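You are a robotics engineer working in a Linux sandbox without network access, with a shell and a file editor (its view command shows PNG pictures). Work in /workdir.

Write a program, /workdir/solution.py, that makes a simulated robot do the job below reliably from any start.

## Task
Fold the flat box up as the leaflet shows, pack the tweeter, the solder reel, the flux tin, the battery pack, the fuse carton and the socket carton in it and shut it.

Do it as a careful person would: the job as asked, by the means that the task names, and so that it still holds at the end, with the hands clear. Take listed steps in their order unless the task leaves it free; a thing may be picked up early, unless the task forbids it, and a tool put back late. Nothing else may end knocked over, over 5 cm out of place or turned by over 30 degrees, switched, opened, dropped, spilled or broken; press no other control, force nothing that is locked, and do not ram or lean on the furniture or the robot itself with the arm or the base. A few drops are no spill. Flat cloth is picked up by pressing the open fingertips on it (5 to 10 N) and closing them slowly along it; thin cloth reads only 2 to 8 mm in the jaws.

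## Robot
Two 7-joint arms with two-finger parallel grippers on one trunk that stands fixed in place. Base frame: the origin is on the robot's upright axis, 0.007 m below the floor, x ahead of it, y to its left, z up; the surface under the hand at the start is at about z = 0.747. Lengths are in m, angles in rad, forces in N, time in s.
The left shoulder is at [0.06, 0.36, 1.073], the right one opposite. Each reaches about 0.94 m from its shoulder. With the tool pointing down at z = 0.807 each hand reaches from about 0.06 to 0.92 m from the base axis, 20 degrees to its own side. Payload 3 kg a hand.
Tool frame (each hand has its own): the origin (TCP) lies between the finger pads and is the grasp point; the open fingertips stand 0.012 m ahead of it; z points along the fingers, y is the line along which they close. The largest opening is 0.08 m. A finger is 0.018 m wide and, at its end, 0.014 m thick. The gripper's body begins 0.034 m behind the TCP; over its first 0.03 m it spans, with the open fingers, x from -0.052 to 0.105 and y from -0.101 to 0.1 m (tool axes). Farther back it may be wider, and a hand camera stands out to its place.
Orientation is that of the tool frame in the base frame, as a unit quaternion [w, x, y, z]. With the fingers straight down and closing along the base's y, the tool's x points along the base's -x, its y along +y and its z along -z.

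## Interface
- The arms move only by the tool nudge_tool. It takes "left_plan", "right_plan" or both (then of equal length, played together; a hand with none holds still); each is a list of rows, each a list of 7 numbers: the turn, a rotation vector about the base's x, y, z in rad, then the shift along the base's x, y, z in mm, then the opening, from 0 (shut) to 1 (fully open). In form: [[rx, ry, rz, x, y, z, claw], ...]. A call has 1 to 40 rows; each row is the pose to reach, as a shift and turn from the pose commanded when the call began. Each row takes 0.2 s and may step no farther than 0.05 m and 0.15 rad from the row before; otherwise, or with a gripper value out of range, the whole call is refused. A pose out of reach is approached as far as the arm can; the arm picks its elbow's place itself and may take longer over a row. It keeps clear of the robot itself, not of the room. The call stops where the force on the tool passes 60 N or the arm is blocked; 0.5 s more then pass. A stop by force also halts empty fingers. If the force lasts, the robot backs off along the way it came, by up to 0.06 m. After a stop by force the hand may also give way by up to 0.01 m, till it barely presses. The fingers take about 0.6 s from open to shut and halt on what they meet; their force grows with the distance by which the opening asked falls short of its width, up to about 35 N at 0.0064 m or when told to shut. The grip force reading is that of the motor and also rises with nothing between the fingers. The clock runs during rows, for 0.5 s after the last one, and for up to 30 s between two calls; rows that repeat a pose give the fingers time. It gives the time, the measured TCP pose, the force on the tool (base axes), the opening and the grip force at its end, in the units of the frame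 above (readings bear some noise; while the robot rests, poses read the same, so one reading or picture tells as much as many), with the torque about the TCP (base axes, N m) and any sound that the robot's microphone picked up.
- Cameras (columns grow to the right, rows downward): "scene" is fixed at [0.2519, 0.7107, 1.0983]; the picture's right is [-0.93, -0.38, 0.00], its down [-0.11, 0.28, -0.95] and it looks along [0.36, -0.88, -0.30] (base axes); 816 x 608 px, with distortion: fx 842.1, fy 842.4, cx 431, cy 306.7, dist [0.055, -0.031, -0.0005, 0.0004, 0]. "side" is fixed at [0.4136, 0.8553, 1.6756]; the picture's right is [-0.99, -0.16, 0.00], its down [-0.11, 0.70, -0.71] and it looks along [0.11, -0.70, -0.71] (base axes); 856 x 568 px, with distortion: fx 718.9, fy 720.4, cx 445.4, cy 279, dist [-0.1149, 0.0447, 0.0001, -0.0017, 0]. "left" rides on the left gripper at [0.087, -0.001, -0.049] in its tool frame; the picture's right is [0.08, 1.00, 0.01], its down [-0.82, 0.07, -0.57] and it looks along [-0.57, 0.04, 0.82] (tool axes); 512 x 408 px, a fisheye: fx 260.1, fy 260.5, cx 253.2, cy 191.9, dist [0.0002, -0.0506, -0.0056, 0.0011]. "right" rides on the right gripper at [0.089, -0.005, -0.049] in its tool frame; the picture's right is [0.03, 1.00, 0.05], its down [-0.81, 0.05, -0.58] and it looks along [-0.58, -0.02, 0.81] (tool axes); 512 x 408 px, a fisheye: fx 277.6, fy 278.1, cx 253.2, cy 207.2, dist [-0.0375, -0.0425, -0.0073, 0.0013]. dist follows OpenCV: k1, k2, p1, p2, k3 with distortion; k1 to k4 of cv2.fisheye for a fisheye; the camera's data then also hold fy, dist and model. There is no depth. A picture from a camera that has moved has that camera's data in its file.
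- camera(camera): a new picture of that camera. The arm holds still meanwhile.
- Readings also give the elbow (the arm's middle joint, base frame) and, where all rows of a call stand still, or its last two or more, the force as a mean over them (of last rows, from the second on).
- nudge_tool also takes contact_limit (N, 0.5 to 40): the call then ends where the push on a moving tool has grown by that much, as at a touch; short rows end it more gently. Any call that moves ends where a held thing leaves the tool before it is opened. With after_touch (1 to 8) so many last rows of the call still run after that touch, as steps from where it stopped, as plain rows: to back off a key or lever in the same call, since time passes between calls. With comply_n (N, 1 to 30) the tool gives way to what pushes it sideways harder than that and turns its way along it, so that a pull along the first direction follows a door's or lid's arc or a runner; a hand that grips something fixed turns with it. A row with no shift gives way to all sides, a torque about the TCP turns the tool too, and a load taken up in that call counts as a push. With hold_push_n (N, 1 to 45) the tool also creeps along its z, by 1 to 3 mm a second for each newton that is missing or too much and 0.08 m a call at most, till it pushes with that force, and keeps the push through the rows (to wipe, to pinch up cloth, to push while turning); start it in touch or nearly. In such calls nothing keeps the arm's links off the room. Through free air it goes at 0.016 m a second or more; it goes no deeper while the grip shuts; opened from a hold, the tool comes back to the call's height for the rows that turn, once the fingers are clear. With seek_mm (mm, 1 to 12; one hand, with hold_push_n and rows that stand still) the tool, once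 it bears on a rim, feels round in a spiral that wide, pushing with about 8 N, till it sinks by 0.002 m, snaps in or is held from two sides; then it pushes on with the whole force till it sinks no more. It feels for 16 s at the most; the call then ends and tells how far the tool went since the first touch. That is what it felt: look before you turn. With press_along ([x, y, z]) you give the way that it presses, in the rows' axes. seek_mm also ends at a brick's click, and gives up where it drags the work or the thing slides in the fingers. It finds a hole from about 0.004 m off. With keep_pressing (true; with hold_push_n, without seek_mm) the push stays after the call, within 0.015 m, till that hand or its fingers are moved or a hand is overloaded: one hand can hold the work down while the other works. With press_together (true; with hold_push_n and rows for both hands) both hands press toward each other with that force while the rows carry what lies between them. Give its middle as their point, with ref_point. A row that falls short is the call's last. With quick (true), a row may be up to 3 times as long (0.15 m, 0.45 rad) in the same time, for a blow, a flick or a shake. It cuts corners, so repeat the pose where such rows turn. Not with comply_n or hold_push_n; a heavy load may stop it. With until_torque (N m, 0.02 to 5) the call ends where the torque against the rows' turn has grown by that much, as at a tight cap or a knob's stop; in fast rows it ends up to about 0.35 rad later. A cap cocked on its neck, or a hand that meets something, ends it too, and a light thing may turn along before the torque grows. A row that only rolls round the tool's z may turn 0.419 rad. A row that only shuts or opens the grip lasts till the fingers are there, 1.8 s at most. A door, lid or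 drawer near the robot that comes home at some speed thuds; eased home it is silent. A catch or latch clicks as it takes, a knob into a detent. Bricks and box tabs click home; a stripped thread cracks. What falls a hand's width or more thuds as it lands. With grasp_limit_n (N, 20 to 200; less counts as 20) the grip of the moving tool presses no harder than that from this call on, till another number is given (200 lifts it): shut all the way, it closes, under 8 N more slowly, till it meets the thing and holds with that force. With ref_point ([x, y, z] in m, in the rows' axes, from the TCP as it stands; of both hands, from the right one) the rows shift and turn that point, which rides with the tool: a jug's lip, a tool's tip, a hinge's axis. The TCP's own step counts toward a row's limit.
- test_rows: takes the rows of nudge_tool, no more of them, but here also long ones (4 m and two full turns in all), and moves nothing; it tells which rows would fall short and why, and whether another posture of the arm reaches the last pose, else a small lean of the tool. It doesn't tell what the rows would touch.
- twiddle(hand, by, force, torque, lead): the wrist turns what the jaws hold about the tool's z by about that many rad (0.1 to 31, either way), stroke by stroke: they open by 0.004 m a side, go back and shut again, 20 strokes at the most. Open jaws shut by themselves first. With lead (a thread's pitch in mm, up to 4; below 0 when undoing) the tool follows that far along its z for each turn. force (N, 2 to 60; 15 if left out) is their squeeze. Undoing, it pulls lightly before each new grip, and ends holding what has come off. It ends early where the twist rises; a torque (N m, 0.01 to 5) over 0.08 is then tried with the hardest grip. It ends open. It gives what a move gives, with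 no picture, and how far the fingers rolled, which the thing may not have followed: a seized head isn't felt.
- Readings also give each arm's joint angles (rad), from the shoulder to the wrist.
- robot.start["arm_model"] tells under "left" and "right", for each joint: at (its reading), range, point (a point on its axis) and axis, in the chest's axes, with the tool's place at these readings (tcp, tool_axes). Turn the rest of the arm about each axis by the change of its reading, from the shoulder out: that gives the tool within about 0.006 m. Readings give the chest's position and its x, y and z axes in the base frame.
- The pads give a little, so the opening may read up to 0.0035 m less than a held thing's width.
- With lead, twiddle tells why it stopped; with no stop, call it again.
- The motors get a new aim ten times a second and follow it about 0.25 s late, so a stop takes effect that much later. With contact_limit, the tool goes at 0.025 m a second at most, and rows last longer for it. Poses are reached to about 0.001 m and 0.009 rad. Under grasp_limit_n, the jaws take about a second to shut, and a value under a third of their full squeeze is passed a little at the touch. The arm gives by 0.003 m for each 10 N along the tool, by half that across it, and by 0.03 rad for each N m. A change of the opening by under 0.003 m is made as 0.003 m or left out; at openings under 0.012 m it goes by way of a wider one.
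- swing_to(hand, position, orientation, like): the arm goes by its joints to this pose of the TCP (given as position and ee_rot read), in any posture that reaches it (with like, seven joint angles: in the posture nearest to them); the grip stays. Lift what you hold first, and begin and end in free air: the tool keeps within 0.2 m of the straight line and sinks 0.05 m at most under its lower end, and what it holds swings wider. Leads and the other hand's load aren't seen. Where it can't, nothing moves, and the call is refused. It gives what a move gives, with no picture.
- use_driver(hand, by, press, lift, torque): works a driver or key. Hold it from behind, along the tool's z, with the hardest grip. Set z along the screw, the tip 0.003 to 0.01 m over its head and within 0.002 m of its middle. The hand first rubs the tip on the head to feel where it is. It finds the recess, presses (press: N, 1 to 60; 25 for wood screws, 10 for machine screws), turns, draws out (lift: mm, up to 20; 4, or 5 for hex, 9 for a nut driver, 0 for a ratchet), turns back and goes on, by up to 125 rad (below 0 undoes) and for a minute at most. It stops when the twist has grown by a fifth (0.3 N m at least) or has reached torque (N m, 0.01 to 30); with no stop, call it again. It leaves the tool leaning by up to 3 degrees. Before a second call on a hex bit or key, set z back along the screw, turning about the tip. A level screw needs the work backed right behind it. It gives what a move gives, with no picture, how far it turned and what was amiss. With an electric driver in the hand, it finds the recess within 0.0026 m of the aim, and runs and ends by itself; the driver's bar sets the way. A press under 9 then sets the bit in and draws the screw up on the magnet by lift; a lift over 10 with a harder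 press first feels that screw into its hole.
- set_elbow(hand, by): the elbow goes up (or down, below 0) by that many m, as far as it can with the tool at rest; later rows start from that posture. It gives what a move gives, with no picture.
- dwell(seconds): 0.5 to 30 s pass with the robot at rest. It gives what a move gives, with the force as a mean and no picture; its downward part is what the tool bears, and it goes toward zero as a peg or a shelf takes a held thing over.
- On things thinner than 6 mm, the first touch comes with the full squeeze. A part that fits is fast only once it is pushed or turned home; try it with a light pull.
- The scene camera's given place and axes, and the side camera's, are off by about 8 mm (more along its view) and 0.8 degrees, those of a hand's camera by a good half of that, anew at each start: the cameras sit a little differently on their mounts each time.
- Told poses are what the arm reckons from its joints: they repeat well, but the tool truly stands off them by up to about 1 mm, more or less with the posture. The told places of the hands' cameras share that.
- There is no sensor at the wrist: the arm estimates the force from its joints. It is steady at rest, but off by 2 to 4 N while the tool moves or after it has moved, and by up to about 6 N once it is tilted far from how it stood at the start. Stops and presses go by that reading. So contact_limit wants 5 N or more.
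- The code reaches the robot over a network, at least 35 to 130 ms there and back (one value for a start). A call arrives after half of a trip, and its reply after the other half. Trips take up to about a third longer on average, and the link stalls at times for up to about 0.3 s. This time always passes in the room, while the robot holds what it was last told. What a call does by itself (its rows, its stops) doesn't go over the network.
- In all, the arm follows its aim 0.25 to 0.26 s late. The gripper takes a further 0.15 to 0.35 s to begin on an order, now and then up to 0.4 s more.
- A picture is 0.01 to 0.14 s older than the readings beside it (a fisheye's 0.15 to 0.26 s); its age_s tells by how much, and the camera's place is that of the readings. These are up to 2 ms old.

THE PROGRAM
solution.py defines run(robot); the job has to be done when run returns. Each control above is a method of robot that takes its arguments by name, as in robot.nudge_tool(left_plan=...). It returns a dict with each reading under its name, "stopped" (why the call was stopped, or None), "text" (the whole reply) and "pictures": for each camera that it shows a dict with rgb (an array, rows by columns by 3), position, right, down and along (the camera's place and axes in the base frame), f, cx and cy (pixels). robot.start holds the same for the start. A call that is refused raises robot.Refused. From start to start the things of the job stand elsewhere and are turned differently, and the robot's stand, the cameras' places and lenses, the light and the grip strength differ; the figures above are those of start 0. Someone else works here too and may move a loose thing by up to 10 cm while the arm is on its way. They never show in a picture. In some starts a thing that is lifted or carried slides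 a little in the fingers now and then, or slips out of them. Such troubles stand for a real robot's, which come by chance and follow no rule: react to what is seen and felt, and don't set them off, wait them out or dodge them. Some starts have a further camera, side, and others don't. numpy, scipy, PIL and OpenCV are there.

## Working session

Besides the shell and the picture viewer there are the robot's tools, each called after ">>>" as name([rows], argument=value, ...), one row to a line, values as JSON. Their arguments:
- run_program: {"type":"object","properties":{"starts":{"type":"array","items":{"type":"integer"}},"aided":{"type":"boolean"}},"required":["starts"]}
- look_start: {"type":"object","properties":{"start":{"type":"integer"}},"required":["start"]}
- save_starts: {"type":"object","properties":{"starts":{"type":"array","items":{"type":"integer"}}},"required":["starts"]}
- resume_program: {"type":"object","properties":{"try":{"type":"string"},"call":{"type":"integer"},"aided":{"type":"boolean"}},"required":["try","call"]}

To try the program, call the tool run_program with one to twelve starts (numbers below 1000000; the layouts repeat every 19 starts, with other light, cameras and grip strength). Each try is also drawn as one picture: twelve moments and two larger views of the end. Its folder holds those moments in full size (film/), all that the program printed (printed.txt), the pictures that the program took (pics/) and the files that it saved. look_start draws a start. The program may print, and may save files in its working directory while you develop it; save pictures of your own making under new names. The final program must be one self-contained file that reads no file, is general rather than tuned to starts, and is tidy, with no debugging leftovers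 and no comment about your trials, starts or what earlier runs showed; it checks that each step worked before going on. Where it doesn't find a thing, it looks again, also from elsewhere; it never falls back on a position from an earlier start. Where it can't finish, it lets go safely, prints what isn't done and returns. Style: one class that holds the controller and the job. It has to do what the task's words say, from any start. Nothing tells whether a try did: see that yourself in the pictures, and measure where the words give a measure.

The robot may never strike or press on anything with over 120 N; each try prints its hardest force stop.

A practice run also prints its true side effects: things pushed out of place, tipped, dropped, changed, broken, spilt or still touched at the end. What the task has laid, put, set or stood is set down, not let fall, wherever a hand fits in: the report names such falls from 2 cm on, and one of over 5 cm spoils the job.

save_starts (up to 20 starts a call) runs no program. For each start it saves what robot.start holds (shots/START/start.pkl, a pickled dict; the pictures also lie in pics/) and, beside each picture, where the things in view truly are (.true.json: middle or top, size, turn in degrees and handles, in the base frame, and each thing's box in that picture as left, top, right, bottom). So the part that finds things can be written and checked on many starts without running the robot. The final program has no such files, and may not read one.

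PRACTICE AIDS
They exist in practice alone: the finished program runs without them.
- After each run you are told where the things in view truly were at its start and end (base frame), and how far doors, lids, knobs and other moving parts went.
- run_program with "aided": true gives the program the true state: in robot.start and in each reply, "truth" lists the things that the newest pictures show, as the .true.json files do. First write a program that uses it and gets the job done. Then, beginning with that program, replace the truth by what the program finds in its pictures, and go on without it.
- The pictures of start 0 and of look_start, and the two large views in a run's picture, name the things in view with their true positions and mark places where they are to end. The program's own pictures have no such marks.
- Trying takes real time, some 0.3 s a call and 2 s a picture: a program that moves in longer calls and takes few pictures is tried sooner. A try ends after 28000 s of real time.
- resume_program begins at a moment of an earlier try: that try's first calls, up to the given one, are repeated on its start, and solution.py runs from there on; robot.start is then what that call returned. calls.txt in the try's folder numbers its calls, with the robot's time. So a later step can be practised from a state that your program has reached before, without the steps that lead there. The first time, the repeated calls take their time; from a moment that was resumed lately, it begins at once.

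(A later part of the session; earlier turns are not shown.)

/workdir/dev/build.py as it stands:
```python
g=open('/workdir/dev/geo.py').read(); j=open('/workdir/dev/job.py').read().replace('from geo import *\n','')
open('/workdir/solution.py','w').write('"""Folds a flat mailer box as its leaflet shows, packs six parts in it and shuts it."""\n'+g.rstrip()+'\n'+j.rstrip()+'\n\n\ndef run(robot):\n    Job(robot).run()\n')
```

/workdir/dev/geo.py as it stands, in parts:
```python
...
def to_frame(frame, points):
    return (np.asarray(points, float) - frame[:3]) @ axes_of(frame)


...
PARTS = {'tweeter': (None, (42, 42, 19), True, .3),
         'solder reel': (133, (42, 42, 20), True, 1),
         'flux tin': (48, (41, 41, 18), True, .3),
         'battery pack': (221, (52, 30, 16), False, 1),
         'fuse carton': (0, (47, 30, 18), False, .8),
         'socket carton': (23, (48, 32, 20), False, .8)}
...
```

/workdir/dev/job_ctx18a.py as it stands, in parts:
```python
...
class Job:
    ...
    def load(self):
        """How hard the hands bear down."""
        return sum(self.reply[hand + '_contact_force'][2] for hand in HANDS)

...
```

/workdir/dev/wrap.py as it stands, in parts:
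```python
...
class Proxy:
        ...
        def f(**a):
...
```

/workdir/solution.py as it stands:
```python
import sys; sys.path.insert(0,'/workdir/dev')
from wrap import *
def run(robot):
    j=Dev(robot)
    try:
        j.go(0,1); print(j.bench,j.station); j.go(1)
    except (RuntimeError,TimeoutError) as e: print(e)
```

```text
start 84: the program ran to its end; ended at 3009 s after 1534 calls; force stops 0; side effects: none; picture: runs/148_start84/film.png
truly, at the start (base frame, m): flat box middle [0.703, -0.104, 0.742], turned 169.0 degrees; tweeter middle [0.631, 0.235, 0.752], turned 167.0 degrees; flat box inside top [0.703, -0.105, 0.744], turned 169.0 degrees; solder reel middle [0.512, -0.144, 0.75], turned -46.0 degrees; flux tin middle [0.809, 0.163, 0.75], turned -119.0 degrees; battery pack middle [0.541, 0.021, 0.749], turned 165.0 degrees; fuse carton middle [0.91, -0.404, 0.751], turned -100.0 degrees; socket carton middle [0.65, -0.462, 0.751], turned -39.0 degrees; flat box right front ear middle [0.606, 0.023, 0.742], turned to -0.0 degrees (shut 90.0, open 0.0); yellow jack plug middle [0.572, 0.372, 0.748], turned 165.0 degrees; flat box right lid wing middle [0.558, -0.287, 0.742], turned to 0.0 degrees (shut 90.0, open 0.0); flat box inner wall middle [0.732, 0.049, 0.742], turned to 0.0 degrees (shut 90.0, open 0.0); flat box wall top middle [0.727, 0.024, 0.742], turned to -0.0 degrees (shut 90.0, open 0.0); flat box front wall middle [0.722, -0.001, 0.742], turned to -0.0 degrees (shut 90.0, open 0.0); flat box lid flap middle [0.649, -0.397, 0.742], turned to 0.0 degrees (shut 90.0, open 0.0); flat box right side middle [0.586, -0.082, 0.742], turned to 0.0 degrees (shut 90.0, open 0.0)
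truly, at the end (base frame, m): flat box middle [0.563, 0.046, 0.742], turned 176.0 degrees; tweeter middle [0.559, 0.004, 0.755], turned 175.0 degrees; flat box inside top [0.563, 0.044, 0.744], turned 176.0 degrees; solder reel middle [0.608, 0.006, 0.753], turned -116.0 degrees; flux tin middle [0.509, 0.009, 0.753], turned -94.0 degrees; battery pack middle [0.561, 0.066, 0.752], turned 176.0 degrees; fuse carton middle [0.507, 0.072, 0.754], turned -3.0 degrees; socket carton middle [0.619, 0.064, 0.754], turned -4.0 degrees; flat box lid middle [0.563, 0.039, 0.786], turned to 93.9 degrees (shut 90.0, open 0.0); flat box wall top middle [0.569, 0.124, 0.788], turned to 87.5 degrees (shut 90.0, open 0.0); flat box lid flap middle [0.568, 0.116, 0.766], turned to 85.7 degrees (shut 90.0, open 0.0); flat box inner wall middle [0.569, 0.12, 0.766], turned to 91.6 degrees (shut 90.0, open 0.0); flat box front wall middle [0.569, 0.127, 0.765], turned to 89.3 degrees (shut 90.0, open 0.0); flat box left lid wing middle [0.656, 0.035, 0.769], turned to 87.5 degrees (shut 90.0, open 0.0); flat box right lid wing middle [0.47, 0.048, 0.769], turned to 87.5 degrees (shut 90.0, open 0.0); flat box left front ear middle [0.637, 0.119, 0.765], turned to 89.6 degrees (shut 90.0, open 0.0)
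truly, parts that move: flat box right front ear turns from 90 (shut) to 0 (open) degrees: -0 at the start, -6 to 142.6 on the way, 89.6 at the end; flat box right lid wing turns from 90 (shut) to 0 (open) degrees: 0 at the start, 0 to 114.5 on the way, 87.5 at the end; flat box inner wall turns from 90 (shut) to 0 (open) degrees: 0 at the start, 0 to 101.9 on the way, 91.6 at the end; flat box wall top turns from 90 (shut) to 0 (open) degrees: -0 at the start, -0 to 98.4 on the way, 87.5 at the end; flat box front wall turns from 90 (shut) to 0 (open) degrees: -0 at the start, -0 to 94.2 on the way, 89.3 at the end; flat box lid flap turns from 90 (shut) to 0 (open) degrees: 0 at the start, 0 to 123.4 on the way, 85.7 at the end; flat box right side turns from 90 (shut) to 0 (open) degrees: 0 at the start, 0 to 140 on the way, 89.3 at the end; flat box right back ear turns from 90 (shut) to 0 (open) degrees: 0 at the start, -6 to 161.9 on the way, 89.4 at the end
[ 426.7 -641.5  741.3  176. ] [560.9  20.  741.3 176. ]

start 91: the program ran to its end; ended at 2049 s after 1082 calls; force stops 0; side effects: none; picture: runs/148_start91/film.png
truly, at the start (base frame, m): flat box middle [0.625, -0.066, 0.749], turned -172.0 degrees; tweeter middle [0.507, 0.227, 0.757], turned -139.0 degrees; flat box inside top [0.626, -0.068, 0.75], turned -172.0 degrees; solder reel middle [0.694, -0.443, 0.758], turned 102.0 degrees; flux tin middle [0.763, 0.136, 0.756], turned -8.0 degrees; battery pack middle [0.554, -0.494, 0.756], turned 16.0 degrees; fuse carton middle [0.66, 0.265, 0.756], turned 53.0 degrees; socket carton middle [0.5, -0.303, 0.757], turned 67.0 degrees; flat box inner wall middle [0.604, 0.088, 0.749], turned to 0.0 degrees (shut 90.0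, open 0.0); flat box wall top middle [0.607, 0.063, 0.749], turned to -0.0 degrees (shut 90.0, open 0.0); flat box front wall middle [0.611, 0.037, 0.749], turned to -0.0 degrees (shut 90.0, open 0.0); flat box right front ear middle [0.493, 0.023, 0.749], turned to -0.0 degrees (shut 90.0, open 0.0); flat box right lid wing middle [0.546, -0.285, 0.749], turned to 0.0 degrees (shut 90.0, open 0.0); flat box left front ear middle [0.728, 0.056, 0.749], turned to -0.0 degrees (shut 90.0, open 0.0); flat box lid flap middle [0.667, -0.361, 0.749], turned to 0.0 degrees (shut 90.0, open 0.0); flat box lid middle [0.654, -0.267, 0.749], turned to 0.0 degrees (shut 90.0, open 0.0)
truly, at the end (base frame, m): flat box middle [0.563, 0.056, 0.749], turned -179.0 degrees; tweeter middle [0.564, 0.014, 0.76], turned -116.0 degrees; flat box inside top [0.563, 0.054, 0.75], turned -179.0 degrees; solder reel middle [0.611, 0.019, 0.761], turned 75.0 degrees; flux tin middle [0.513, 0.016, 0.759], turned 48.0 degrees; battery pack middle [0.559, 0.079, 0.759], turned 0.0 degrees; fuse carton middle [0.504, 0.08, 0.759], turned 1.0 degrees; socket carton middle [0.619, 0.082, 0.76], turned 1.0 degrees; flat box lid middle [0.563, 0.048, 0.793], turned to 93.4 degrees (shut 90.0, open 0.0); flat box wall top middle [0.561, 0.134, 0.794], turned to 85.9 degrees (shut 90.0, open 0.0); flat box lid flap middle [0.562, 0.126, 0.774], turned to 86.2 degrees (shut 90.0, open 0.0); flat box inner wall middle [0.562, 0.13, 0.772], turned to 93.1 degrees (shut 90.0, open 0.0); flat box front wall middle [0.561, 0.137, 0.771], turned to 89.4 degrees (shut 90.0, open 0.0); flat box left lid wing middle [0.656, 0.053, 0.776], turned to 87.5 degrees (shut 90.0, open 0.0); flat box right lid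 wing middle [0.47, 0.05, 0.776], turned to 87.5 degrees (shut 90.0, open 0.0); flat box left front ear middle [0.63, 0.135, 0.772], turned to 89.6 degrees (shut 90.0, open 0.0)
truly, parts that move: flat box inner wall turns from 90 (shut) to 0 (open) degrees: 0 at the start, 0 to 109.4 on the way, 93.1 at the end; flat box wall top turns from 90 (shut) to 0 (open) degrees: -0 at the start, -0.1 to 98.9 on the way, 85.9 at the end; flat box front wall turns from 90 (shut) to 0 (open) degrees: -0 at the start, -0 to 93.5 on the way, 89.4 at the end; flat box right front ear turns from 90 (shut) to 0 (open) degrees: -0 at the start, -21.3 to 138.2 on the way, 89.6 at the end; flat box right lid wing turns from 90 (shut) to 0 (open) degrees: 0 at the start, 0 to 116.6 on the way, 87.5 at the end; flat box left front ear turns from 90 (shut) to 0 (open) degrees: -0 at the start, -16.2 to 137.7 on the way, 89.6 at the end; flat box lid flap turns from 90 (shut) to 0 (open) degrees: 0 at the start, 0 to 122 on the way, 86.2 at the end; flat box lid turns from 90 (shut) to 0 (open) degrees: 0 at the start, -0.1 to 93.4 on the way, 93.4 at the end
[ 458.3 -648.5  747.9  181. ] [534.5  30.  747.9 181. ]

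start 92: the program ran to its end; ended at 2116 s after 1145 calls; force stops 1, the hardest at 60 N; side effects: none; picture: runs/148_start92/film.png
truly, at the start (base frame, m): flat box middle [0.563, 0.021, 0.742], turned -173.0 degrees; tweeter middle [0.629, -0.316, 0.752], turned 96.0 degrees; flat box inside top [0.563, 0.02, 0.743], turned -173.0 degrees; solder reel middle [0.476, 0.327, 0.75], turned 78.0 degrees; flux tin middle [0.56, -0.401, 0.749], turned 67.0 degrees; battery pack middle [0.645, -0.414, 0.748], turned -15.0 degrees; fuse carton middle [0.582, 0.405, 0.749], turned 172.0 degrees; socket carton middle [0.407, 0.272, 0.75], turned -101.0 degrees; flat box inner wall middle [0.545, 0.176, 0.742], turned to 0.0 degrees (shut 90.0, open 0.0); flat box wall top middle [0.548, 0.15, 0.742], turned to -0.0 degrees (shut 90.0, open 0.0); flat box front wall middle [0.551, 0.125, 0.742], turned to -0.0 degrees (shut 90.0, open 0.0); flat box right front ear middle [0.432, 0.113, 0.742], turned to -0.0 degrees (shut 90.0, open 0.0); flat box lid flap middle [0.598, -0.275, 0.742], turned to 0.0 degrees (shut 90.0, open 0.0); flat box lid middle [0.587, -0.181, 0.742], turned to 0.0 degrees (shut 90.0, open 0.0); flat box left front ear middle [0.669, 0.141, 0.742], turned to -0.0 degrees (shut 90.0, open 0.0); flat box left lid wing middle [0.696, -0.171, 0.742], turned to 0.0 degrees (shut 90.0, open 0.0)
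truly, at the end (base frame, m): flat box middle [0.547, 0.055, 0.742], turned -175.0 degrees; tweeter middle [0.55, 0.012, 0.755], turned 102.0 degrees; flat box inside top [0.547, 0.053, 0.743], turned -175.0 degrees; solder reel middle [0.6, 0.021, 0.753], turned 50.0 degrees; flux tin middle [0.501, 0.013, 0.752], turned 106.0 degrees; battery pack middle [0.544, 0.078, 0.751], turned 5.0 degrees; fuse carton middle [0.49, 0.072, 0.752], turned -176.0 degrees; socket carton middle [0.605, 0.08, 0.753], turned 4.0 degrees; flat box lid middle [0.548, 0.048, 0.786], turned to 93.5 degrees (shut 90.0, open 0.0); flat box wall top middle [0.541, 0.133, 0.787], turned to 83.6 degrees (shut 90.0, open 0.0); flat box lid flap middle [0.542, 0.125, 0.767], turned to 86.1 degrees (shut 90.0, open 0.0); flat box inner wall middle [0.541, 0.13, 0.765], turned to 95.4 degrees (shut 90.0, open 0.0); flat box front wall middle [0.541, 0.137, 0.764], turned to 89.4 degrees (shut 90.0, open 0.0); flat box left lid wing middle [0.64, 0.058, 0.768], turned to 87.5 degrees (shut 90.0, open 0.0); flat box right lid wing middle [0.455, 0.043, 0.768], turned to 87.5 degrees (shut 90.0, open 0.0); flat box left front ear middle [0.609, 0.139, 0.765], turned to 89.6 degrees (shut 90.0, open 0.0)
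truly, parts that move: flat box inner wall turns from 90 (shut) to 0 (open) degrees: 0 at the start, 0 to 109.6 on the way, 95.4 at the end; flat box wall top turns from 90 (shut) to 0 (open) degrees: -0 at the start, -0 to 98.8 on the way, 83.6 at the end; flat box front wall turns from 90 (shut) to 0 (open) degrees: -0 at the start, -0.1 to 94.1 on the way, 89.4 at the end; flat box right front ear turns from 90 (shut) to 0 (open) degrees: -0 at the start, -10.3 to 139.7 on the way, 89.6 at the end; flat box lid flap turns from 90 (shut) to 0 (open) degrees: 0 at the start, 0 to 121.9 on the way, 86.1 at the end; flat box lid turns from 90 (shut) to 0 (open) degrees: 0 at the start, -0.2 to 93.5 on the way, 93.5 at the end; flat box left front ear turns from 90 (shut) to 0 (open) degrees: -0 at the start, -13.1 to 137.4 on the way, 89.6 at the end; flat box left lid wing turns from 90 (shut) to 0 (open) degrees: 0 at the start, 0 to 105.3 on the way, 87.5 at the end
[ 374.3 -583.8  740.5  185. ] [480.6  30.  740.5 185. ]
Setback in folding the far side: stopped in row 4 (left hand): the force on the tool passed its limit at 60 N (the readings are from after the stop); the commanded pose is now the measured one
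Carrying the solder reel: stopped in row 3 (left hand): the held thing left the tool; the commanded pose is now the measured one

start 93: the program ran to its end; ended at 2393 s after 1298 calls; force stops 0; side effects: none; picture: runs/148_start93/film.png
truly, at the start (base frame, m): flat box middle [0.537, 0.028, 0.733], turned -178.0 degrees; tweeter middle [0.383, -0.386, 0.742], turned 95.0 degrees; flat box inside top [0.537, 0.026, 0.734], turned -178.0 degrees; solder reel middle [0.482, 0.296, 0.741], turned 94.0 degrees; flux tin middle [0.77, 0.231, 0.74], turned 97.0 degrees; battery pack middle [0.617, -0.356, 0.739], turned -167.0 degrees; fuse carton middle [0.397, -0.219, 0.741], turned 92.0 degrees; socket carton middle [0.686, 0.33, 0.742], turned 131.0 degrees; flat box lid flap middle [0.545, -0.27, 0.733], turned to 0.0 degrees (shut 90.0, open 0.0); flat box lid middle [0.543, -0.175, 0.733], turned to 0.0 degrees (shut 90.0, open 0.0); flat box right lid wing middle [0.434, -0.181, 0.733], turned to 0.0 degrees (shut 90.0, open 0.0); flat box inner wall middle [0.533, 0.184, 0.733], turned to 0.0 degrees (shut 90.0, open 0.0); flat box wall top middle [0.534, 0.158, 0.733], turned to -0.0 degrees (shut 90.0, open 0.0); flat box front wall middle [0.534, 0.132, 0.733], turned to -0.0 degrees (shut 90.0, open 0.0); flat box right front ear middle [0.415, 0.132, 0.733], turned to -0.0 degrees (shut 90.0, open 0.0); flat box left lid wing middle [0.652, -0.175, 0.733], turned to 0.0 degrees (shut 90.0, open 0.0)
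truly, at the end (base frame, m): flat box middle [0.546, 0.054, 0.733], turned 176.0 degrees; tweeter middle [0.544, 0.012, 0.745], turned 91.0 degrees; flat box inside top [0.546, 0.053, 0.734], turned 176.0 degrees; solder reel middle [0.593, 0.012, 0.744], turned 67.0 degrees; flux tin middle [0.494, 0.017, 0.743], turned -179.0 degrees; battery pack middle [0.545, 0.077, 0.742], turned 176.0 degrees; socket carton middle [0.606, 0.073, 0.745], turned -5.0 degrees; flat box lid middle [0.546, 0.049, 0.777], turned to 91.3 degrees (shut 90.0, open 0.0); flat box wall top middle [0.552, 0.133, 0.778], turned to 87.4 degrees (shut 90.0, open 0.0); flat box lid flap middle [0.551, 0.125, 0.758], turned to 88.7 degrees (shut 90.0, open 0.0); flat box inner wall middle [0.551, 0.129, 0.756], turned to 91.7 degrees (shut 90.0, open 0.0); flat box front wall middle [0.552, 0.136, 0.755], turned to 89.3 degrees (shut 90.0, open 0.0); flat box left lid wing middle [0.638, 0.045, 0.759], turned to 87.5 degrees (shut 90.0, open 0.0); flat box right lid wing middle [0.453, 0.058, 0.759], turned to 87.5 degrees (shut 90.0, open 0.0); flat box left front ear middle [0.62, 0.128, 0.756], turned to 89.6 degrees (shut 90.0, open 0.0); flat box right front ear middle [0.484, 0.138, 0.756], turned to 89.6 degrees (shut 90.0, open 0.0)
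truly, parts that move: flat box lid flap turns from 90 (shut) to 0 (open) degrees: 0 at the start, 0 to 119.5 on the way, 88.7 at the end; flat box lid turns from 90 (shut) to 0 (open) degrees: 0 at the start, 0 to 91.3 on the way, 91.3 at the end; flat box right lid wing turns from 90 (shut) to 0 (open) degrees: 0 at the start, 0 to 112.6 on the way, 87.5 at the end; flat box inner wall turns from 90 (shut) to 0 (open) degrees: 0 at the start, 0 to 109.4 on the way, 91.7 at the end; flat box wall top turns from 90 (shut) to 0 (open) degrees: -0 at the start, -0 to 98.9 on the way, 87.4 at the end; flat box front wall turns from 90 (shut) to 0 (open) degrees: -0 at the start, -0 to 93.5 on the way, 89.3 at the end; flat box right front ear turns from 90 (shut) to 0 (open) degrees: -0 at the start, -15.8 to 140 on the way, 89.6 at the end; flat box left lid wing turns from 90 (shut) to 0 (open) degrees: 0 at the start, 0 to 106.5 on the way, 87.5 at the end
[ 310.6 -581.3  731.2  176. ] [465.3  30.  731.2 176. ]
Carrying the flux tin: stopped in row 6 (left hand): the force on the tool changed by as much as was asked; the commanded pose now lies on the row's line, as far along as the tool got

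start 94: the program ran to its end; ended at 2176 s after 1158 calls; force stops 0; side effects: none; picture: runs/148_start94/film.png
truly, at the start (base frame, m): flat box middle [0.567, 0.058, 0.739], turned 137.0 degrees; tweeter middle [0.49, 0.313, 0.748], turned 67.0 degrees; flat box inside top [0.566, 0.057, 0.74], turned 137.0 degrees; solder reel middle [0.658, -0.327, 0.747], turned -33.0 degrees; flux tin middle [0.739, -0.334, 0.746], turned -22.0 degrees; battery pack middle [0.755, 0.306, 0.745], turned -126.0 degrees; fuse carton middle [0.659, 0.33, 0.746], turned 45.0 degrees; socket carton middle [0.495, -0.377, 0.748], turned 42.0 degrees; flat box right side middle [0.48, 0.139, 0.739], turned to 0.0 degrees (shut 90.0, open 0.0); flat box left lid wing middle [0.507, -0.167, 0.739], turned to 0.0 degrees (shut 90.0, open 0.0); flat box right front ear middle [0.552, 0.217, 0.739], turned to -0.0 degrees (shut 90.0, open 0.0); flat box lid flap middle [0.364, -0.16, 0.739], turned to 0.0 degrees (shut 90.0, open 0.0); flat box right back ear middle [0.409, 0.063, 0.739], turned to 0.0 degrees (shut 90.0, open 0.0); flat box front wall middle [0.638, 0.135, 0.739], turned to -0.0 degrees (shut 90.0, open 0.0); flat box lid middle [0.429, -0.091, 0.739], turned to -0.0 degrees (shut 90.0, open 0.0); flat box wall top middle [0.656, 0.153, 0.739], turned to -0.0 degrees (shut 90.0, open 0.0)
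truly, at the end (base frame, m): flat box middle [0.563, 0.056, 0.739], turned -173.0 degrees; tweeter middle [0.571, 0.015, 0.751], turned 84.0 degrees; flat box inside top [0.563, 0.054, 0.74], turned -173.0 degrees; solder reel middle [0.617, 0.022, 0.75], turned -60.0 degrees; flux tin middle [0.518, 0.007, 0.749], turned 20.0 degrees; battery pack middle [0.559, 0.078, 0.748], turned -174.0 degrees; fuse carton middle [0.502, 0.07, 0.749], turned 8.0 degrees; socket carton middle [0.614, 0.085, 0.751], turned 7.0 degrees; flat box lid middle [0.563, 0.051, 0.783], turned to 90.3 degrees (shut 90.0, open 0.0); flat box wall top middle [0.553, 0.134, 0.784], turned to 81.5 degrees (shut 90.0, open 0.0); flat box lid flap middle [0.554, 0.127, 0.765], turned to 89.9 degrees (shut 90.0, open 0.0); flat box inner wall middle [0.554, 0.13, 0.763], turned to 97.5 degrees (shut 90.0, open 0.0); flat box front wall middle [0.553, 0.137, 0.761], turned to 89.4 degrees (shut 90.0, open 0.0); flat box left lid wing middle [0.655, 0.065, 0.766], turned to 87.4 degrees (shut 90.0, open 0.0); flat box right lid wing middle [0.471, 0.043, 0.766], turned to 87.4 degrees (shut 90.0, open 0.0); flat box left front ear middle [0.621, 0.142, 0.762], turned to 89.6 degrees (shut 90.0, open 0.0)
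truly, parts that move: flat box right side turns from 90 (shut) to 0 (open) degrees: 0 at the start, 0 to 143.4 on the way, 89.1 at the end; flat box left lid wing turns from 90 (shut) to 0 (open) degrees: 0 at the start, 0 to 104.6 on the way, 87.4 at the end; flat box right front ear turns from 90 (shut) to 0 (open) degrees: -0 at the start, -14.8 to 138.3 on the way, 89.6 at the end; flat box lid flap turns from 90 (shut) to 0 (open) degrees: 0 at the start, -0.5 to 124.7 on the way, 89.9 at the end; flat box right back ear turns from 90 (shut) to 0 (open) degrees: 0 at the start, -15.1 to 157.5 on the way, 90.7 at the end; flat box front wall turns from 90 (shut) to 0 (open) degrees: -0 at the start, -0 to 93.3 on the way, 89.4 at the end; flat box lid turns from 90 (shut) to 0 (open) degrees: -0 at the start, -0 to 90.3 on the way, 90.3 at the end; flat box wall top turns from 90 (shut) to 0 (open) degrees: -0 at the start, -0 to 99 on the way, 81.5 at the end
[ 461.2 -612.4  737.5  185. ] [505.   30.  737.5 185. ]
Setback in moving the box within reach: stopped in row 23 (right hand): the force on the tool changed by as much as was asked; the commanded pose now lies on the row's line, as far along as the tool got

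start 95: the program ran to its end; ended at 2214 s after 1175 calls; force stops 1, the hardest at 60 N; side effects: none; picture: runs/148_start95/film.png
truly, at the start (base frame, m): flat box middle [0.524, 0.015, 0.748], turned 165.0 degrees; tweeter middle [0.661, -0.309, 0.758], turned 138.0 degrees; flat box inside top [0.524, 0.013, 0.75], turned 165.0 degrees; solder reel middle [0.635, 0.259, 0.757], turned -100.0 degrees; flux tin middle [0.458, 0.216, 0.756], turned -141.0 degrees; battery pack middle [0.785, 0.122, 0.755], turned -19.0 degrees; fuse carton middle [0.508, -0.397, 0.755], turned 33.0 degrees; socket carton middle [0.581, -0.432, 0.757], turned 171.0 degrees; flat box inner wall middle [0.565, 0.165, 0.748], turned to 0.0 degrees (shut 90.0, open 0.0); flat box wall top middle [0.558, 0.14, 0.748], turned to -0.0 degrees (shut 90.0, open 0.0); flat box front wall middle [0.551, 0.116, 0.748], turned to -0.0 degrees (shut 90.0, open 0.0); flat box lid flap middle [0.447, -0.273, 0.748], turned to 0.0 degrees (shut 90.0, open 0.0); flat box left lid wing middle [0.577, -0.213, 0.748], turned to 0.0 degrees (shut 90.0, open 0.0); flat box right front ear middle [0.437, 0.149, 0.748], turned to -0.0 degrees (shut 90.0, open 0.0); flat box lid middle [0.472, -0.182, 0.748], turned to -0.0 degrees (shut 90.0, open 0.0); flat box left front ear middle [0.667, 0.087, 0.748], turned to -0.0 degrees (shut 90.0, open 0.0)
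truly, at the end (base frame, m): flat box middle [0.559, 0.056, 0.748], turned 178.0 degrees; tweeter middle [0.554, 0.016, 0.761], turned 138.0 degrees; flat box inside top [0.559, 0.055, 0.75], turned 178.0 degrees; solder reel middle [0.603, 0.018, 0.76], turned -99.0 degrees; flux tin middle [0.504, 0.022, 0.759], turned -40.0 degrees; battery pack middle [0.557, 0.082, 0.758], turned -3.0 degrees; fuse carton middle [0.501, 0.085, 0.758], turned -3.0 degrees; socket carton middle [0.616, 0.08, 0.76], turned 177.0 degrees; flat box lid middle [0.559, 0.049, 0.793], turned to 92.9 degrees (shut 90.0, open 0.0); flat box wall top middle [0.562, 0.135, 0.793], turned to 88.2 degrees (shut 90.0, open 0.0); flat box lid flap middle [0.562, 0.126, 0.775], turned to 86.6 degrees (shut 90.0, open 0.0); flat box inner wall middle [0.562, 0.131, 0.771], turned to 90.9 degrees (shut 90.0, open 0.0); flat box front wall middle [0.562, 0.138, 0.771], turned to 89.3 degrees (shut 90.0, open 0.0); flat box left lid wing middle [0.651, 0.048, 0.776], turned to 87.4 degrees (shut 90.0, open 0.0); flat box right lid wing middle [0.466, 0.056, 0.776], turned to 87.5 degrees (shut 90.0, open 0.0); flat box left front ear middle [0.63, 0.132, 0.771], turned to 89.6 degrees (shut 90.0, open 0.0)
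truly, parts that move: flat box inner wall turns from 90 (shut) to 0 (open) degrees: 0 at the start, 0 to 109.3 on the way, 90.9 at the end; flat box wall top turns from 90 (shut) to 0 (open) degrees: -0 at the start, -0 to 99.1 on the way, 88.2 at the end; flat box front wall turns from 90 (shut) to 0 (open) degrees: -0 at the start, -0.1 to 93.8 on the way, 89.3 at the end; flat box lid flap turns from 90 (shut) to 0 (open) degrees: 0 at the start, 0 to 121.5 on the way, 86.6 at the end; flat box left lid wing turns from 90 (shut) to 0 (open) degrees: 0 at the start, 0 to 107.8 on the way, 87.4 at the end; flat box right front ear turns from 90 (shut) to 0 (open) degrees: -0 at the start, -19.7 to 139.7 on the way, 89.6 at the end; flat box lid turns from 90 (shut) to 0 (open) degrees: -0 at the start, -0.4 to 92.9 on the way, 92.9 at the end; flat box left front ear turns from 90 (shut) to 0 (open) degrees: -0 at the start, -16.8 to 138.2 on the way, 89.6 at the end
[ 361.4 -620.1  747.3  178. ] [496.1  30.  747.3 178. ]
Setback in folding the far side: stopped in row 4 (left hand): the force on the tool passed its limit at 60 N (the readings are from after the stop); the commanded pose is now the measured one
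Setback in folding the far wing: it found no way there; nothing moved
Setback in packing the flux tin: the flux tin was missed
Carrying the battery pack: stopped in row 4 (left hand): the held thing left the tool; the commanded pose is now the measured one
Carrying the battery pack: stopped in row 6 (left hand): the force on the tool changed by as much as was asked; the commanded pose now lies on the row's line, as far along as the tool got

start 96: the program ran to its end; ended at 2291 s after 1346 calls; force stops 0; side effects: none; picture: runs/148_start96/film.png
truly, at the start (base frame, m): flat box middle [0.558, 0.194, 0.75], turned 145.0 degrees; tweeter middle [0.531, -0.247, 0.758], turned -88.0 degrees; flat box inside top [0.557, 0.193, 0.751], turned 145.0 degrees; solder reel middle [0.562, 0.428, 0.758], turned -79.0 degrees; flux tin middle [0.453, -0.296, 0.757], turned -30.0 degrees; battery pack middle [0.378, 0.327, 0.756], turned 62.0 degrees; fuse carton middle [0.639, 0.432, 0.758], turned -68.0 degrees; socket carton middle [0.649, -0.369, 0.758], turned 143.0 degrees; flat box right front ear middle [0.521, 0.35, 0.75], turned to -0.0 degrees (shut 90.0, open 0.0); flat box wall top middle [0.632, 0.301, 0.75], turned to -0.0 degrees (shut 90.0, open 0.0); flat box right side middle [0.46, 0.262, 0.75], turned to 0.0 degrees (shut 90.0, open 0.0); flat box front wall middle [0.617, 0.28, 0.75], turned to -0.0 degrees (shut 90.0, open 0.0); flat box inner wall middle [0.646, 0.322, 0.75], turned to 0.0 degrees (shut 90.0, open 0.0); flat box left lid wing middle [0.53, -0.037, 0.75], turned to 0.0 degrees (shut 90.0, open 0.0); blue jack plug middle [0.513, 0.538, 0.755], turned 147.0 degrees; flat box left back ear middle [0.597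, 0.041, 0.75], turned to 0.0 degrees (shut 90.0, open 0.0)
truly, at the end (base frame, m): flat box middle [0.562, 0.055, 0.75], turned -174.0 degrees; tweeter middle [0.568, 0.015, 0.761], turned -95.0 degrees; flat box inside top [0.563, 0.053, 0.751], turned -174.0 degrees; solder reel middle [0.614, 0.023, 0.761], turned -116.0 degrees; flux tin middle [0.517, 0.013, 0.76], turned 0.0 degrees; battery pack middle [0.559, 0.077, 0.759], turned 5.0 degrees; fuse carton middle [0.502, 0.072, 0.761], turned 6.0 degrees; socket carton middle [0.615, 0.083, 0.761], turned -174.0 degrees; flat box lid middle [0.563, 0.048, 0.792], turned to 94.5 degrees (shut 90.0, open 0.0); flat box wall top middle [0.555, 0.133, 0.795], turned to 85.8 degrees (shut 90.0, open 0.0); flat box inner wall middle [0.555, 0.129, 0.773], turned to 93.2 degrees (shut 90.0, open 0.0); flat box lid flap middle [0.555, 0.125, 0.772], turned to 85.1 degrees (shut 90.0, open 0.0); flat box front wall middle [0.554, 0.136, 0.772], turned to 89.4 degrees (shut 90.0, open 0.0); flat box right front ear middle [0.487, 0.126, 0.772], turned to 89.6 degrees (shut 90.0, open 0.0); flat box right lid wing middle [0.471, 0.041, 0.775], turned to 87.6 degrees (shut 90.0, open 0.0); flat box left front ear middle [0.622, 0.14, 0.772], turned to 89.6 degrees (shut 90.0, open 0.0)
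truly, parts that move: flat box right front ear turns from 90 (shut) to 0 (open) degrees: -0 at the start, -5.4 to 142.2 on the way, 89.6 at the end; flat box wall top turns from 90 (shut) to 0 (open) degrees: -0 at the start, -0 to 98.1 on the way, 85.8 at the end; flat box right side turns from 90 (shut) to 0 (open) degrees: 0 at the start, 0 to 139.6 on the way, 89.5 at the end; flat box front wall turns from 90 (shut) to 0 (open) degrees: -0 at the start, -0 to 93.7 on the way, 89.4 at the end; flat box inner wall turns from 90 (shut) to 0 (open) degrees: 0 at the start, 0 to 109.7 on the way, 93.2 at the end; flat box left lid wing turns from 90 (shut) to 0 (open) degrees: 0 at the start, 0 to 103.3 on the way, 87.6 at the end; flat box left back ear turns from 90 (shut) to 0 (open) degrees: 0 at the start, -7.5 to 158.3 on the way, 89.4 at the end; flat box right back ear turns from 90 (shut) to 0 (open) degrees: 0 at the start, -5.5 to 160.5 on the way, 89.4 at the end
[ 411.5 -494.3  748.5  186. ] [468.4  30.  748.5 186. ]

start 97: the program ran to its end; ended at 1840 s after 1016 calls; force stops 0; side effects: none; picture: runs/148_start97/film.png
truly, at the start (base frame, m): flat box middle [0.519, -0.024, 0.74], turned -169.0 degrees; tweeter middle [0.42, 0.284, 0.749], turned -144.0 degrees; flat box inside top [0.519, -0.025, 0.741], turned -169.0 degrees; solder reel middle [0.726, 0.275, 0.748], turned -28.0 degrees; flux tin middle [0.607, 0.236, 0.747], turned -136.0 degrees; battery pack middle [0.564, -0.469, 0.746], turned -157.0 degrees; fuse carton middle [0.742, -0.351, 0.747], turned 104.0 degrees; socket carton middle [0.7, -0.451, 0.748], turned 147.0 degrees; flat box lid flap middle [0.574, -0.316, 0.74], turned to 0.0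 degrees (shut 90.0, open 0.0); flat box lid middle [0.557, -0.224, 0.74], turned to 0.0 degrees (shut 90.0, open 0.0); flat box left front ear middle [0.616, 0.103, 0.74], turned to -0.0 degrees (shut 90.0, open 0.0); flat box inner wall middle [0.49, 0.129, 0.74], turned to 0.0 degrees (shut 90.0, open 0.0); flat box right lid wing middle [0.45, -0.247, 0.74], turned to 0.0 degrees (shut 90.0, open 0.0); flat box left lid wing middle [0.665, -0.206, 0.74], turned to 0.0 degrees (shut 90.0, open 0.0); flat box wall top middle [0.495, 0.104, 0.74], turned to -0.0 degrees (shut 90.0, open 0.0); flat box front wall middle [0.5, 0.079, 0.74], turned to -0.0 degrees (shut 90.0, open 0.0)
truly, at the end (base frame, m): flat box middle [0.565, 0.055, 0.74], turned -178.0 degrees; tweeter middle [0.567, 0.012, 0.752], turned -127.0 degrees; flat box inside top [0.565, 0.053, 0.741], turned -178.0 degrees; solder reel middle [0.615, 0.018, 0.751], turned -51.0 degrees; flux tin middle [0.517, 0.014, 0.75], turned -47.0 degrees; battery pack middle [0.562, 0.076, 0.749], turned 180.0 degrees; fuse carton middle [0.509, 0.075, 0.75], turned -178.0 degrees; socket carton middle [0.621, 0.078, 0.751], turned -178.0 degrees; flat box lid middle [0.565, 0.048, 0.782], turned to 94.9 degrees (shut 90.0, open 0.0); flat box wall top middle [0.563, 0.134, 0.785], turned to 85.4 degrees (shut 90.0, open 0.0); flat box inner wall middle [0.563, 0.13, 0.763], turned to 93.7 degrees (shut 90.0, open 0.0); flat box lid flap middle [0.563, 0.125, 0.761], turned to 84.7 degrees (shut 90.0, open 0.0); flat box front wall middle [0.563, 0.137, 0.762], turned to 89.4 degrees (shut 90.0, open 0.0); flat box left front ear middle [0.631, 0.136, 0.762], turned to 89.6 degrees (shut 90.0, open 0.0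); flat box left lid wing middle [0.658, 0.053, 0.764], turned to 87.6 degrees (shut 90.0, open 0.0); flat box right lid wing middle [0.472, 0.047, 0.764], turned to 87.6 degrees (shut 90.0, open 0.0)
truly, parts that move: flat box lid flap turns from 90 (shut) to 0 (open) degrees: 0 at the start, 0 to 124.3 on the way, 84.7 at the end; flat box lid turns from 90 (shut) to 0 (open) degrees: 0 at the start, -0.1 to 94.9 on the way, 94.9 at the end; flat box left front ear turns from 90 (shut) to 0 (open) degrees: -0 at the start, -7.2 to 138.7 on the way, 89.6 at the end; flat box inner wall turns from 90 (shut) to 0 (open) degrees: 0 at the start, 0 to 103.9 on the way, 93.7 at the end; flat box right lid wing turns from 90 (shut) to 0 (open) degrees: 0 at the start, 0 to 116.7 on the way, 87.6 at the end; flat box left lid wing turns from 90 (shut) to 0 (open) degrees: 0 at the start, 0 to 108.3 on the way, 87.6 at the end; flat box wall top turns from 90 (shut) to 0 (open) degrees: -0 at the start, -0 to 98.3 on the way, 85.4 at the end; flat box front wall turns from 90 (shut) to 0 (open) degrees: -0 at the start, -0 to 94 on the way, 89.4 at the end
[ 412.  -598.9  738.4  182. ] [502.   30.  738.4 182. ]
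Setback in folding the flap: it found no way there; nothing moved

start 108: the program ran to its end; ended at 2998 s after 1584 calls; force stops 0; side effects: none; picture: runs/148_start108/film.png
truly, at the start (base frame, m): flat box middle [0.555, 0.038, 0.732], turned -12.0 degrees; tweeter middle [0.694, -0.28, 0.742], turned 163.0 degrees; flat box inside top [0.555, 0.04, 0.733], turned -12.0 degrees; solder reel middle [0.801, 0.329, 0.741], turned -79.0 degrees; flux tin middle [0.443, 0.279, 0.74], turned 2.0 degrees; battery pack middle [0.509, 0.425, 0.739], turned 175.0 degrees; fuse carton middle [0.558, -0.331, 0.74], turned 123.0 degrees; socket carton middle [0.635, -0.415, 0.741], turned 57.0 degrees; flat box left lid wing middle [0.491, 0.263, 0.732], turned to 0.0 degrees (shut 90.0, open 0.0); flat box left back ear middle [0.46, 0.165, 0.732], turned to 0.0 degrees (shut 90.0, open 0.0); flat box lid middle [0.597, 0.237, 0.732], turned to 0.0 degrees (shut 90.0, open 0.0); flat box back wall middle [0.577, 0.14, 0.732], turned to -0.0 degrees (shut 90.0, open 0.0); flat box left side middle [0.438, 0.063, 0.732], turned to 0.0 degrees (shut 90.0, open 0.0); flat box lid flap middle [0.617, 0.33, 0.732], turned to 0.0 degrees (shut 90.0, open 0.0); flat box right lid wing middle [0.705, 0.218, 0.732], turned to 0.0 degrees (shut 90.0, open 0.0); flat box right back ear middle [0.693, 0.115, 0.732], turned to 0.0 degrees (shut 90.0, open 0.0)
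truly, at the end (base frame, m): flat box middle [0.56, -0.116, 0.732], turned 6.0 degrees; tweeter middle [0.556, -0.073, 0.745], turned 154.0 degrees; flat box inside top [0.56, -0.114, 0.733], turned 6.0 degrees; solder reel middle [0.605, -0.072, 0.744], turned -17.0 degrees; flux tin middle [0.506, -0.081, 0.743], turned -8.0 degrees; battery pack middle [0.559, -0.137, 0.742], turned -173.0 degrees; fuse carton middle [0.504, -0.143, 0.743], turned -174.0 degrees; socket carton middle [0.619, -0.13, 0.744], turned -174.0 degrees; flat box lid middle [0.56, -0.109, 0.775], turned to 93.4 degrees (shut 90.0, open 0.0); flat box wall top middle [0.569, -0.194, 0.777], turned to 86.7 degrees (shut 90.0, open 0.0); flat box lid flap middle [0.568, -0.186, 0.756], turned to 86.3 degrees (shut 90.0, open 0.0); flat box inner wall middle [0.568, -0.19, 0.755], turned to 92.4 degrees (shut 90.0, open 0.0); flat box front wall middle [0.569, -0.197, 0.755], turned to 89.3 degrees (shut 90.0, open 0.0); flat box right lid wing middle [0.652, -0.102, 0.758], turned to 87.5 degrees (shut 90.0, open 0.0); flat box right front ear middle [0.636, -0.187, 0.755], turned to 89.6 degrees (shut 90.0, open 0.0); flat box left lid wing middle [0.468, -0.121, 0.758], turned to 87.5 degrees (shut 90.0, open 0.0)
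truly, parts that move: flat box left lid wing turns from 90 (shut) to 0 (open) degrees: 0 at the start, 0 to 112.2 on the way, 87.5 at the end; flat box left back ear turns from 90 (shut) to 0 (open) degrees: 0 at the start, -10.4 to 159.8 on the way, 92 at the end; flat box lid turns from 90 (shut) to 0 (open) degrees: 0 at the start, 0 to 93.4 on the way, 93.4 at the end; flat box back wall turns from 90 (shut) to 0 (open) degrees: -0 at the start, -0.2 to 90.6 on the way, 87.8 at the end; flat box left side turns from 90 (shut) to 0 (open) degrees: 0 at the start, 0 to 141.4 on the way, 89.4 at the end; flat box lid flap turns from 90 (shut) to 0 (open) degrees: 0 at the start, -5 to 122.5 on the way, 86.3 at the end; flat box right lid wing turns from 90 (shut) to 0 (open) degrees: 0 at the start, 0 to 110.2 on the way, 87.5 at the end; flat box right back ear turns from 90 (shut) to 0 (open) degrees: 0 at the start, -15.2 to 156.6 on the way, 90.6 at the end
[ 468.7 -540.6  730.6  186. ] [509.3 -90.  730.6 366. ]
```

```bash
cd /workdir/dev; for r in ../runs/148_*; do echo $(basename $r) $(grep -v '^  !' $r/rep.txt | tail -1 | cut -c1-150) tf=$(grep -c 'tuck_flap.*-22[345] 1' $r/log.txt); done
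```

```text
148_start108 1584 2998s #17 0.00 b[1. 2. 1.] y0 w+=88/86 li=93/90 ba=88/86 fl=86/75 w-=88/88 tf=1
148_start51 1371 2645s #17 0.00 b[0. 1. 1.] y0 fl=87/72 li=93/91 w+=88/86 w-=87/87 ba=87/85 tf=1
148_start62 1280 2203s #17 0.00 b[1. 1. 1.] y-0 li=94/99 fl=85/90 w-=88/87 ba=87/83 w+=88/87 tf=1
148_start84 1534 3008s #17 0.00 b[0. 0. 1.] y0 w+=88/87 fl=86/75 be+=89/90 li=94/91 ba=87/85 w-=88/87 tf=1
148_start90 1295 2439s #17 0.00 b[0. 1. 1.] y-0 w+=87/87 li=90/96 in=93/89 to=86/89 fl=91/90 ba=90/84 w-=87/87 tf=1
148_start91 1082 2049s #17 0.00 b[1. 1. 1.] y-0 w+=88/86 fl=86/75 li=93/90 ba=87/86 w-=88/87 be-=89/90 tf=1
148_start92 1145 2116s #17 0.00 b[1. 1. 1.] y0 fl=86/90 li=94/98 w-=88/87 w+=88/87 ba=87/83 tf=1
148_start93 1298 2393s #17 0.00 b[1. 2. 2.] y-0 fl=89/76 li=91/90 w+=88/87 w-=88/87 ba=89/87 tf=1
148_start94 1158 2176s #17 0.00 b[0. 1. 1.] y-0 w-=87/87 fl=90/90 li=90/96 ba=90/85 w+=87/87 tf=1
148_start95 1174 2214s #17 0.00 b[-0. 1. 1.] y0 fl=87/76 w-=87/87 li=93/90 w+=88/86 be-=89/90 ba=87/86 tf=1
148_start96 1346 2291s #17 0.00 b[ 0. -0. 2.] y-0 to=86/89 in=93/89 w-=88/87 be+=89/88 ba=87/85 li=94/91 fl=85/75 w+=88/86 tf=1
148_start97 1015 1840s #17 0.00 b[1. 2. 2.] y0 fl=85/90 li=95/99 w+=88/87 w-=88/87 ba=87/82 be+=89/90 tf=1
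```

```bash
cd /workdir/dev; python build.py; cp ../solution.py sol_148.py; python - <<'E'
import pickle,glob,sys
from job import *
for r in sorted(glob.glob('/workdir/runs/148_*')):
    n=int([l for l in open(r+'/rep.txt') if '#16' in l][0].split()[0]); D=pickle.load(open(f'{r}/{n}.pkl','rb')); b=D['T']['flat box']; fr=np.r_[np.array(b['centre'])*1000,b['yaw']]
    print(r[-3:],*[f"{to_frame(fr,np.array(D['T'][p]['centre'])*1000).round().astype(int)}" for p in PARTS], round(pickle.load(open(sorted(glob.glob(r+'/[0-9]*.pkl'),key=lambda f:int(f.split('/')[-1][:-4]))[-1],'rb'))['proud'],1))
E
for r in 90 92 95; do n=$(grep -m1 "passed its limit" ../runs/148_start$r/rep.txt | awk '{print $2}'); grep -m1 "passed its limit" ../runs/148_start$r/rep.txt | cut -c1-250; ./F 148_start$r $((n-5)) $((n+2)) | cut -c1-160; done
```

```text
108 [ 0 40 13] [-48  36  12] [51 39 11] [  4 -24  10] [ 59 -23  11] [-56 -23  12] -2.3
t51 [ 0 41 13] [-48  37  12] [51 39 11] [  4 -24  10] [ 60 -25  11] [-57 -24  12] -0.3
t62 [ 0 41 12] [-50  37  12] [50 41 11] [  1 -23   9] [ 59 -23  11] [-57 -23  11] -3.0
t84 [ 0 41 13] [-49  37  11] [50 41 11] [  4 -22  10] [ 58 -24  12] [-54 -24  12] -2.1
t90 [ 0 39 12] [-48  36  10] [51 37 10] [  2 -24   9] [ 59 -24  10] [-55 -23  11] -0.8
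t91 [ 0 40 11] [-47  37  12] [51 37 10] [  4 -23  10] [ 58 -24  10] [-56 -23  11] -1.2
t92 [ 1 42 13] [-49  38  11] [50 38 10] [  2 -25   9] [ 56 -24  10] [-59 -23  11] -1.2
t93 [-1 41 12] [-49  38  11] [49 40 10] [  3 -23   9] [ 61 -25  11] [-58 -22  12] -1.3
t94 [-3 40 12] [-50  37  11] [50 41 10] [  1 -23   9] [ 58 -24  10] [-55 -24  12] -0.3
t95 [ 3 40 13] [-46  37  12] [53 36 11] [  3 -25  10] [ 58 -25  10] [-56 -24  12] -0.7
t96 [-2 41 11] [-49  39  11] [50 39 10] [  2 -22   9] [ 59 -22  11] [-55 -22  11] -2.9
t97 [ 0 41 12] [-48  38  11] [50 38 10] [  3 -23   9] [ 56 -24  10] [-56 -24  11] -3.1
  ! 354 raise_edge ['stopped in row 3 (left hand): the force on the tool passed its limit at 60 N (the readings']
349 pin:647 l[99 -11 4] f[11 -4 28] g79 b[1 0 1] y1
350 hover:257 l[98 -11 4] f[10 -2 28] g79 r[-173 28 96] f[3 0 2] g22 b[1 0 1] y1
353 re679 l[98 -11 4] f[11 -2 29] g79 r[-165 29 3] f[-11 -1 0] g21 b[1 1 1] s-=4
354 re681 r[-164 31 4] f[1 -1 1] g22 b[6 -1 1] s-=1
355 rise:271 l[99 -11 110] f[-1 1 2] r[-164 34 110] f[2 0 1] g32 b[4 -1 1]
  ! 139 raise_edge ['stopped in row 4 (left hand): the force on the tool passed its limit at 60 N (the readings']
134 pin:647 l[97 -11 5] f[5 -5 27] b[-1 2 1] y1
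135 hover:257 l[97 -11 5] f[4 -3 26] r[-174 28 95] f[0 0 0] g22 b[-1 2 1] y1
138 re679 l[98 -10 5] f[5 -3 25] r[-166 32 3] f[-13 2 0] g21 b[0 4 1] s-=4
139 re681 r[-163 34 4] f[-2 -2 0] g22 b[6 2 1] s-=1
140 rise:271 l[98 -11 109] f[-1 -2 -3] r[-164 37 110] f[-1 0 -1] g32 b[3 3 1]
  ! 152 raise_edge ['stopped in row 4 (left hand): the force on the tool passed its limit at 60 N (the readings']
147 pin:647 l[99 -12 4] f[13 -4 35] g79 b[0 2 1] y1
148 hover:257 l[98 -12 4] f[13 -4 34] g79 r[-175 28 95] f[0 0 -1] g22 b[0 2 1] y1
151 re679 l[98 -12 4] f[13 -4 34] g79 r[-165 29 3] f[-13 -3 -2] g20 b[0 2 1] y1 s-=4
152 re681 r[-164 31 3] f[0 -1 -3] g22 b[5 1 1] s-=1
153 rise:271 l[98 -12 110] f[2 1 -3] r[-165 33 110] f[-1 0 0] g32 b[7 -1 1]
```

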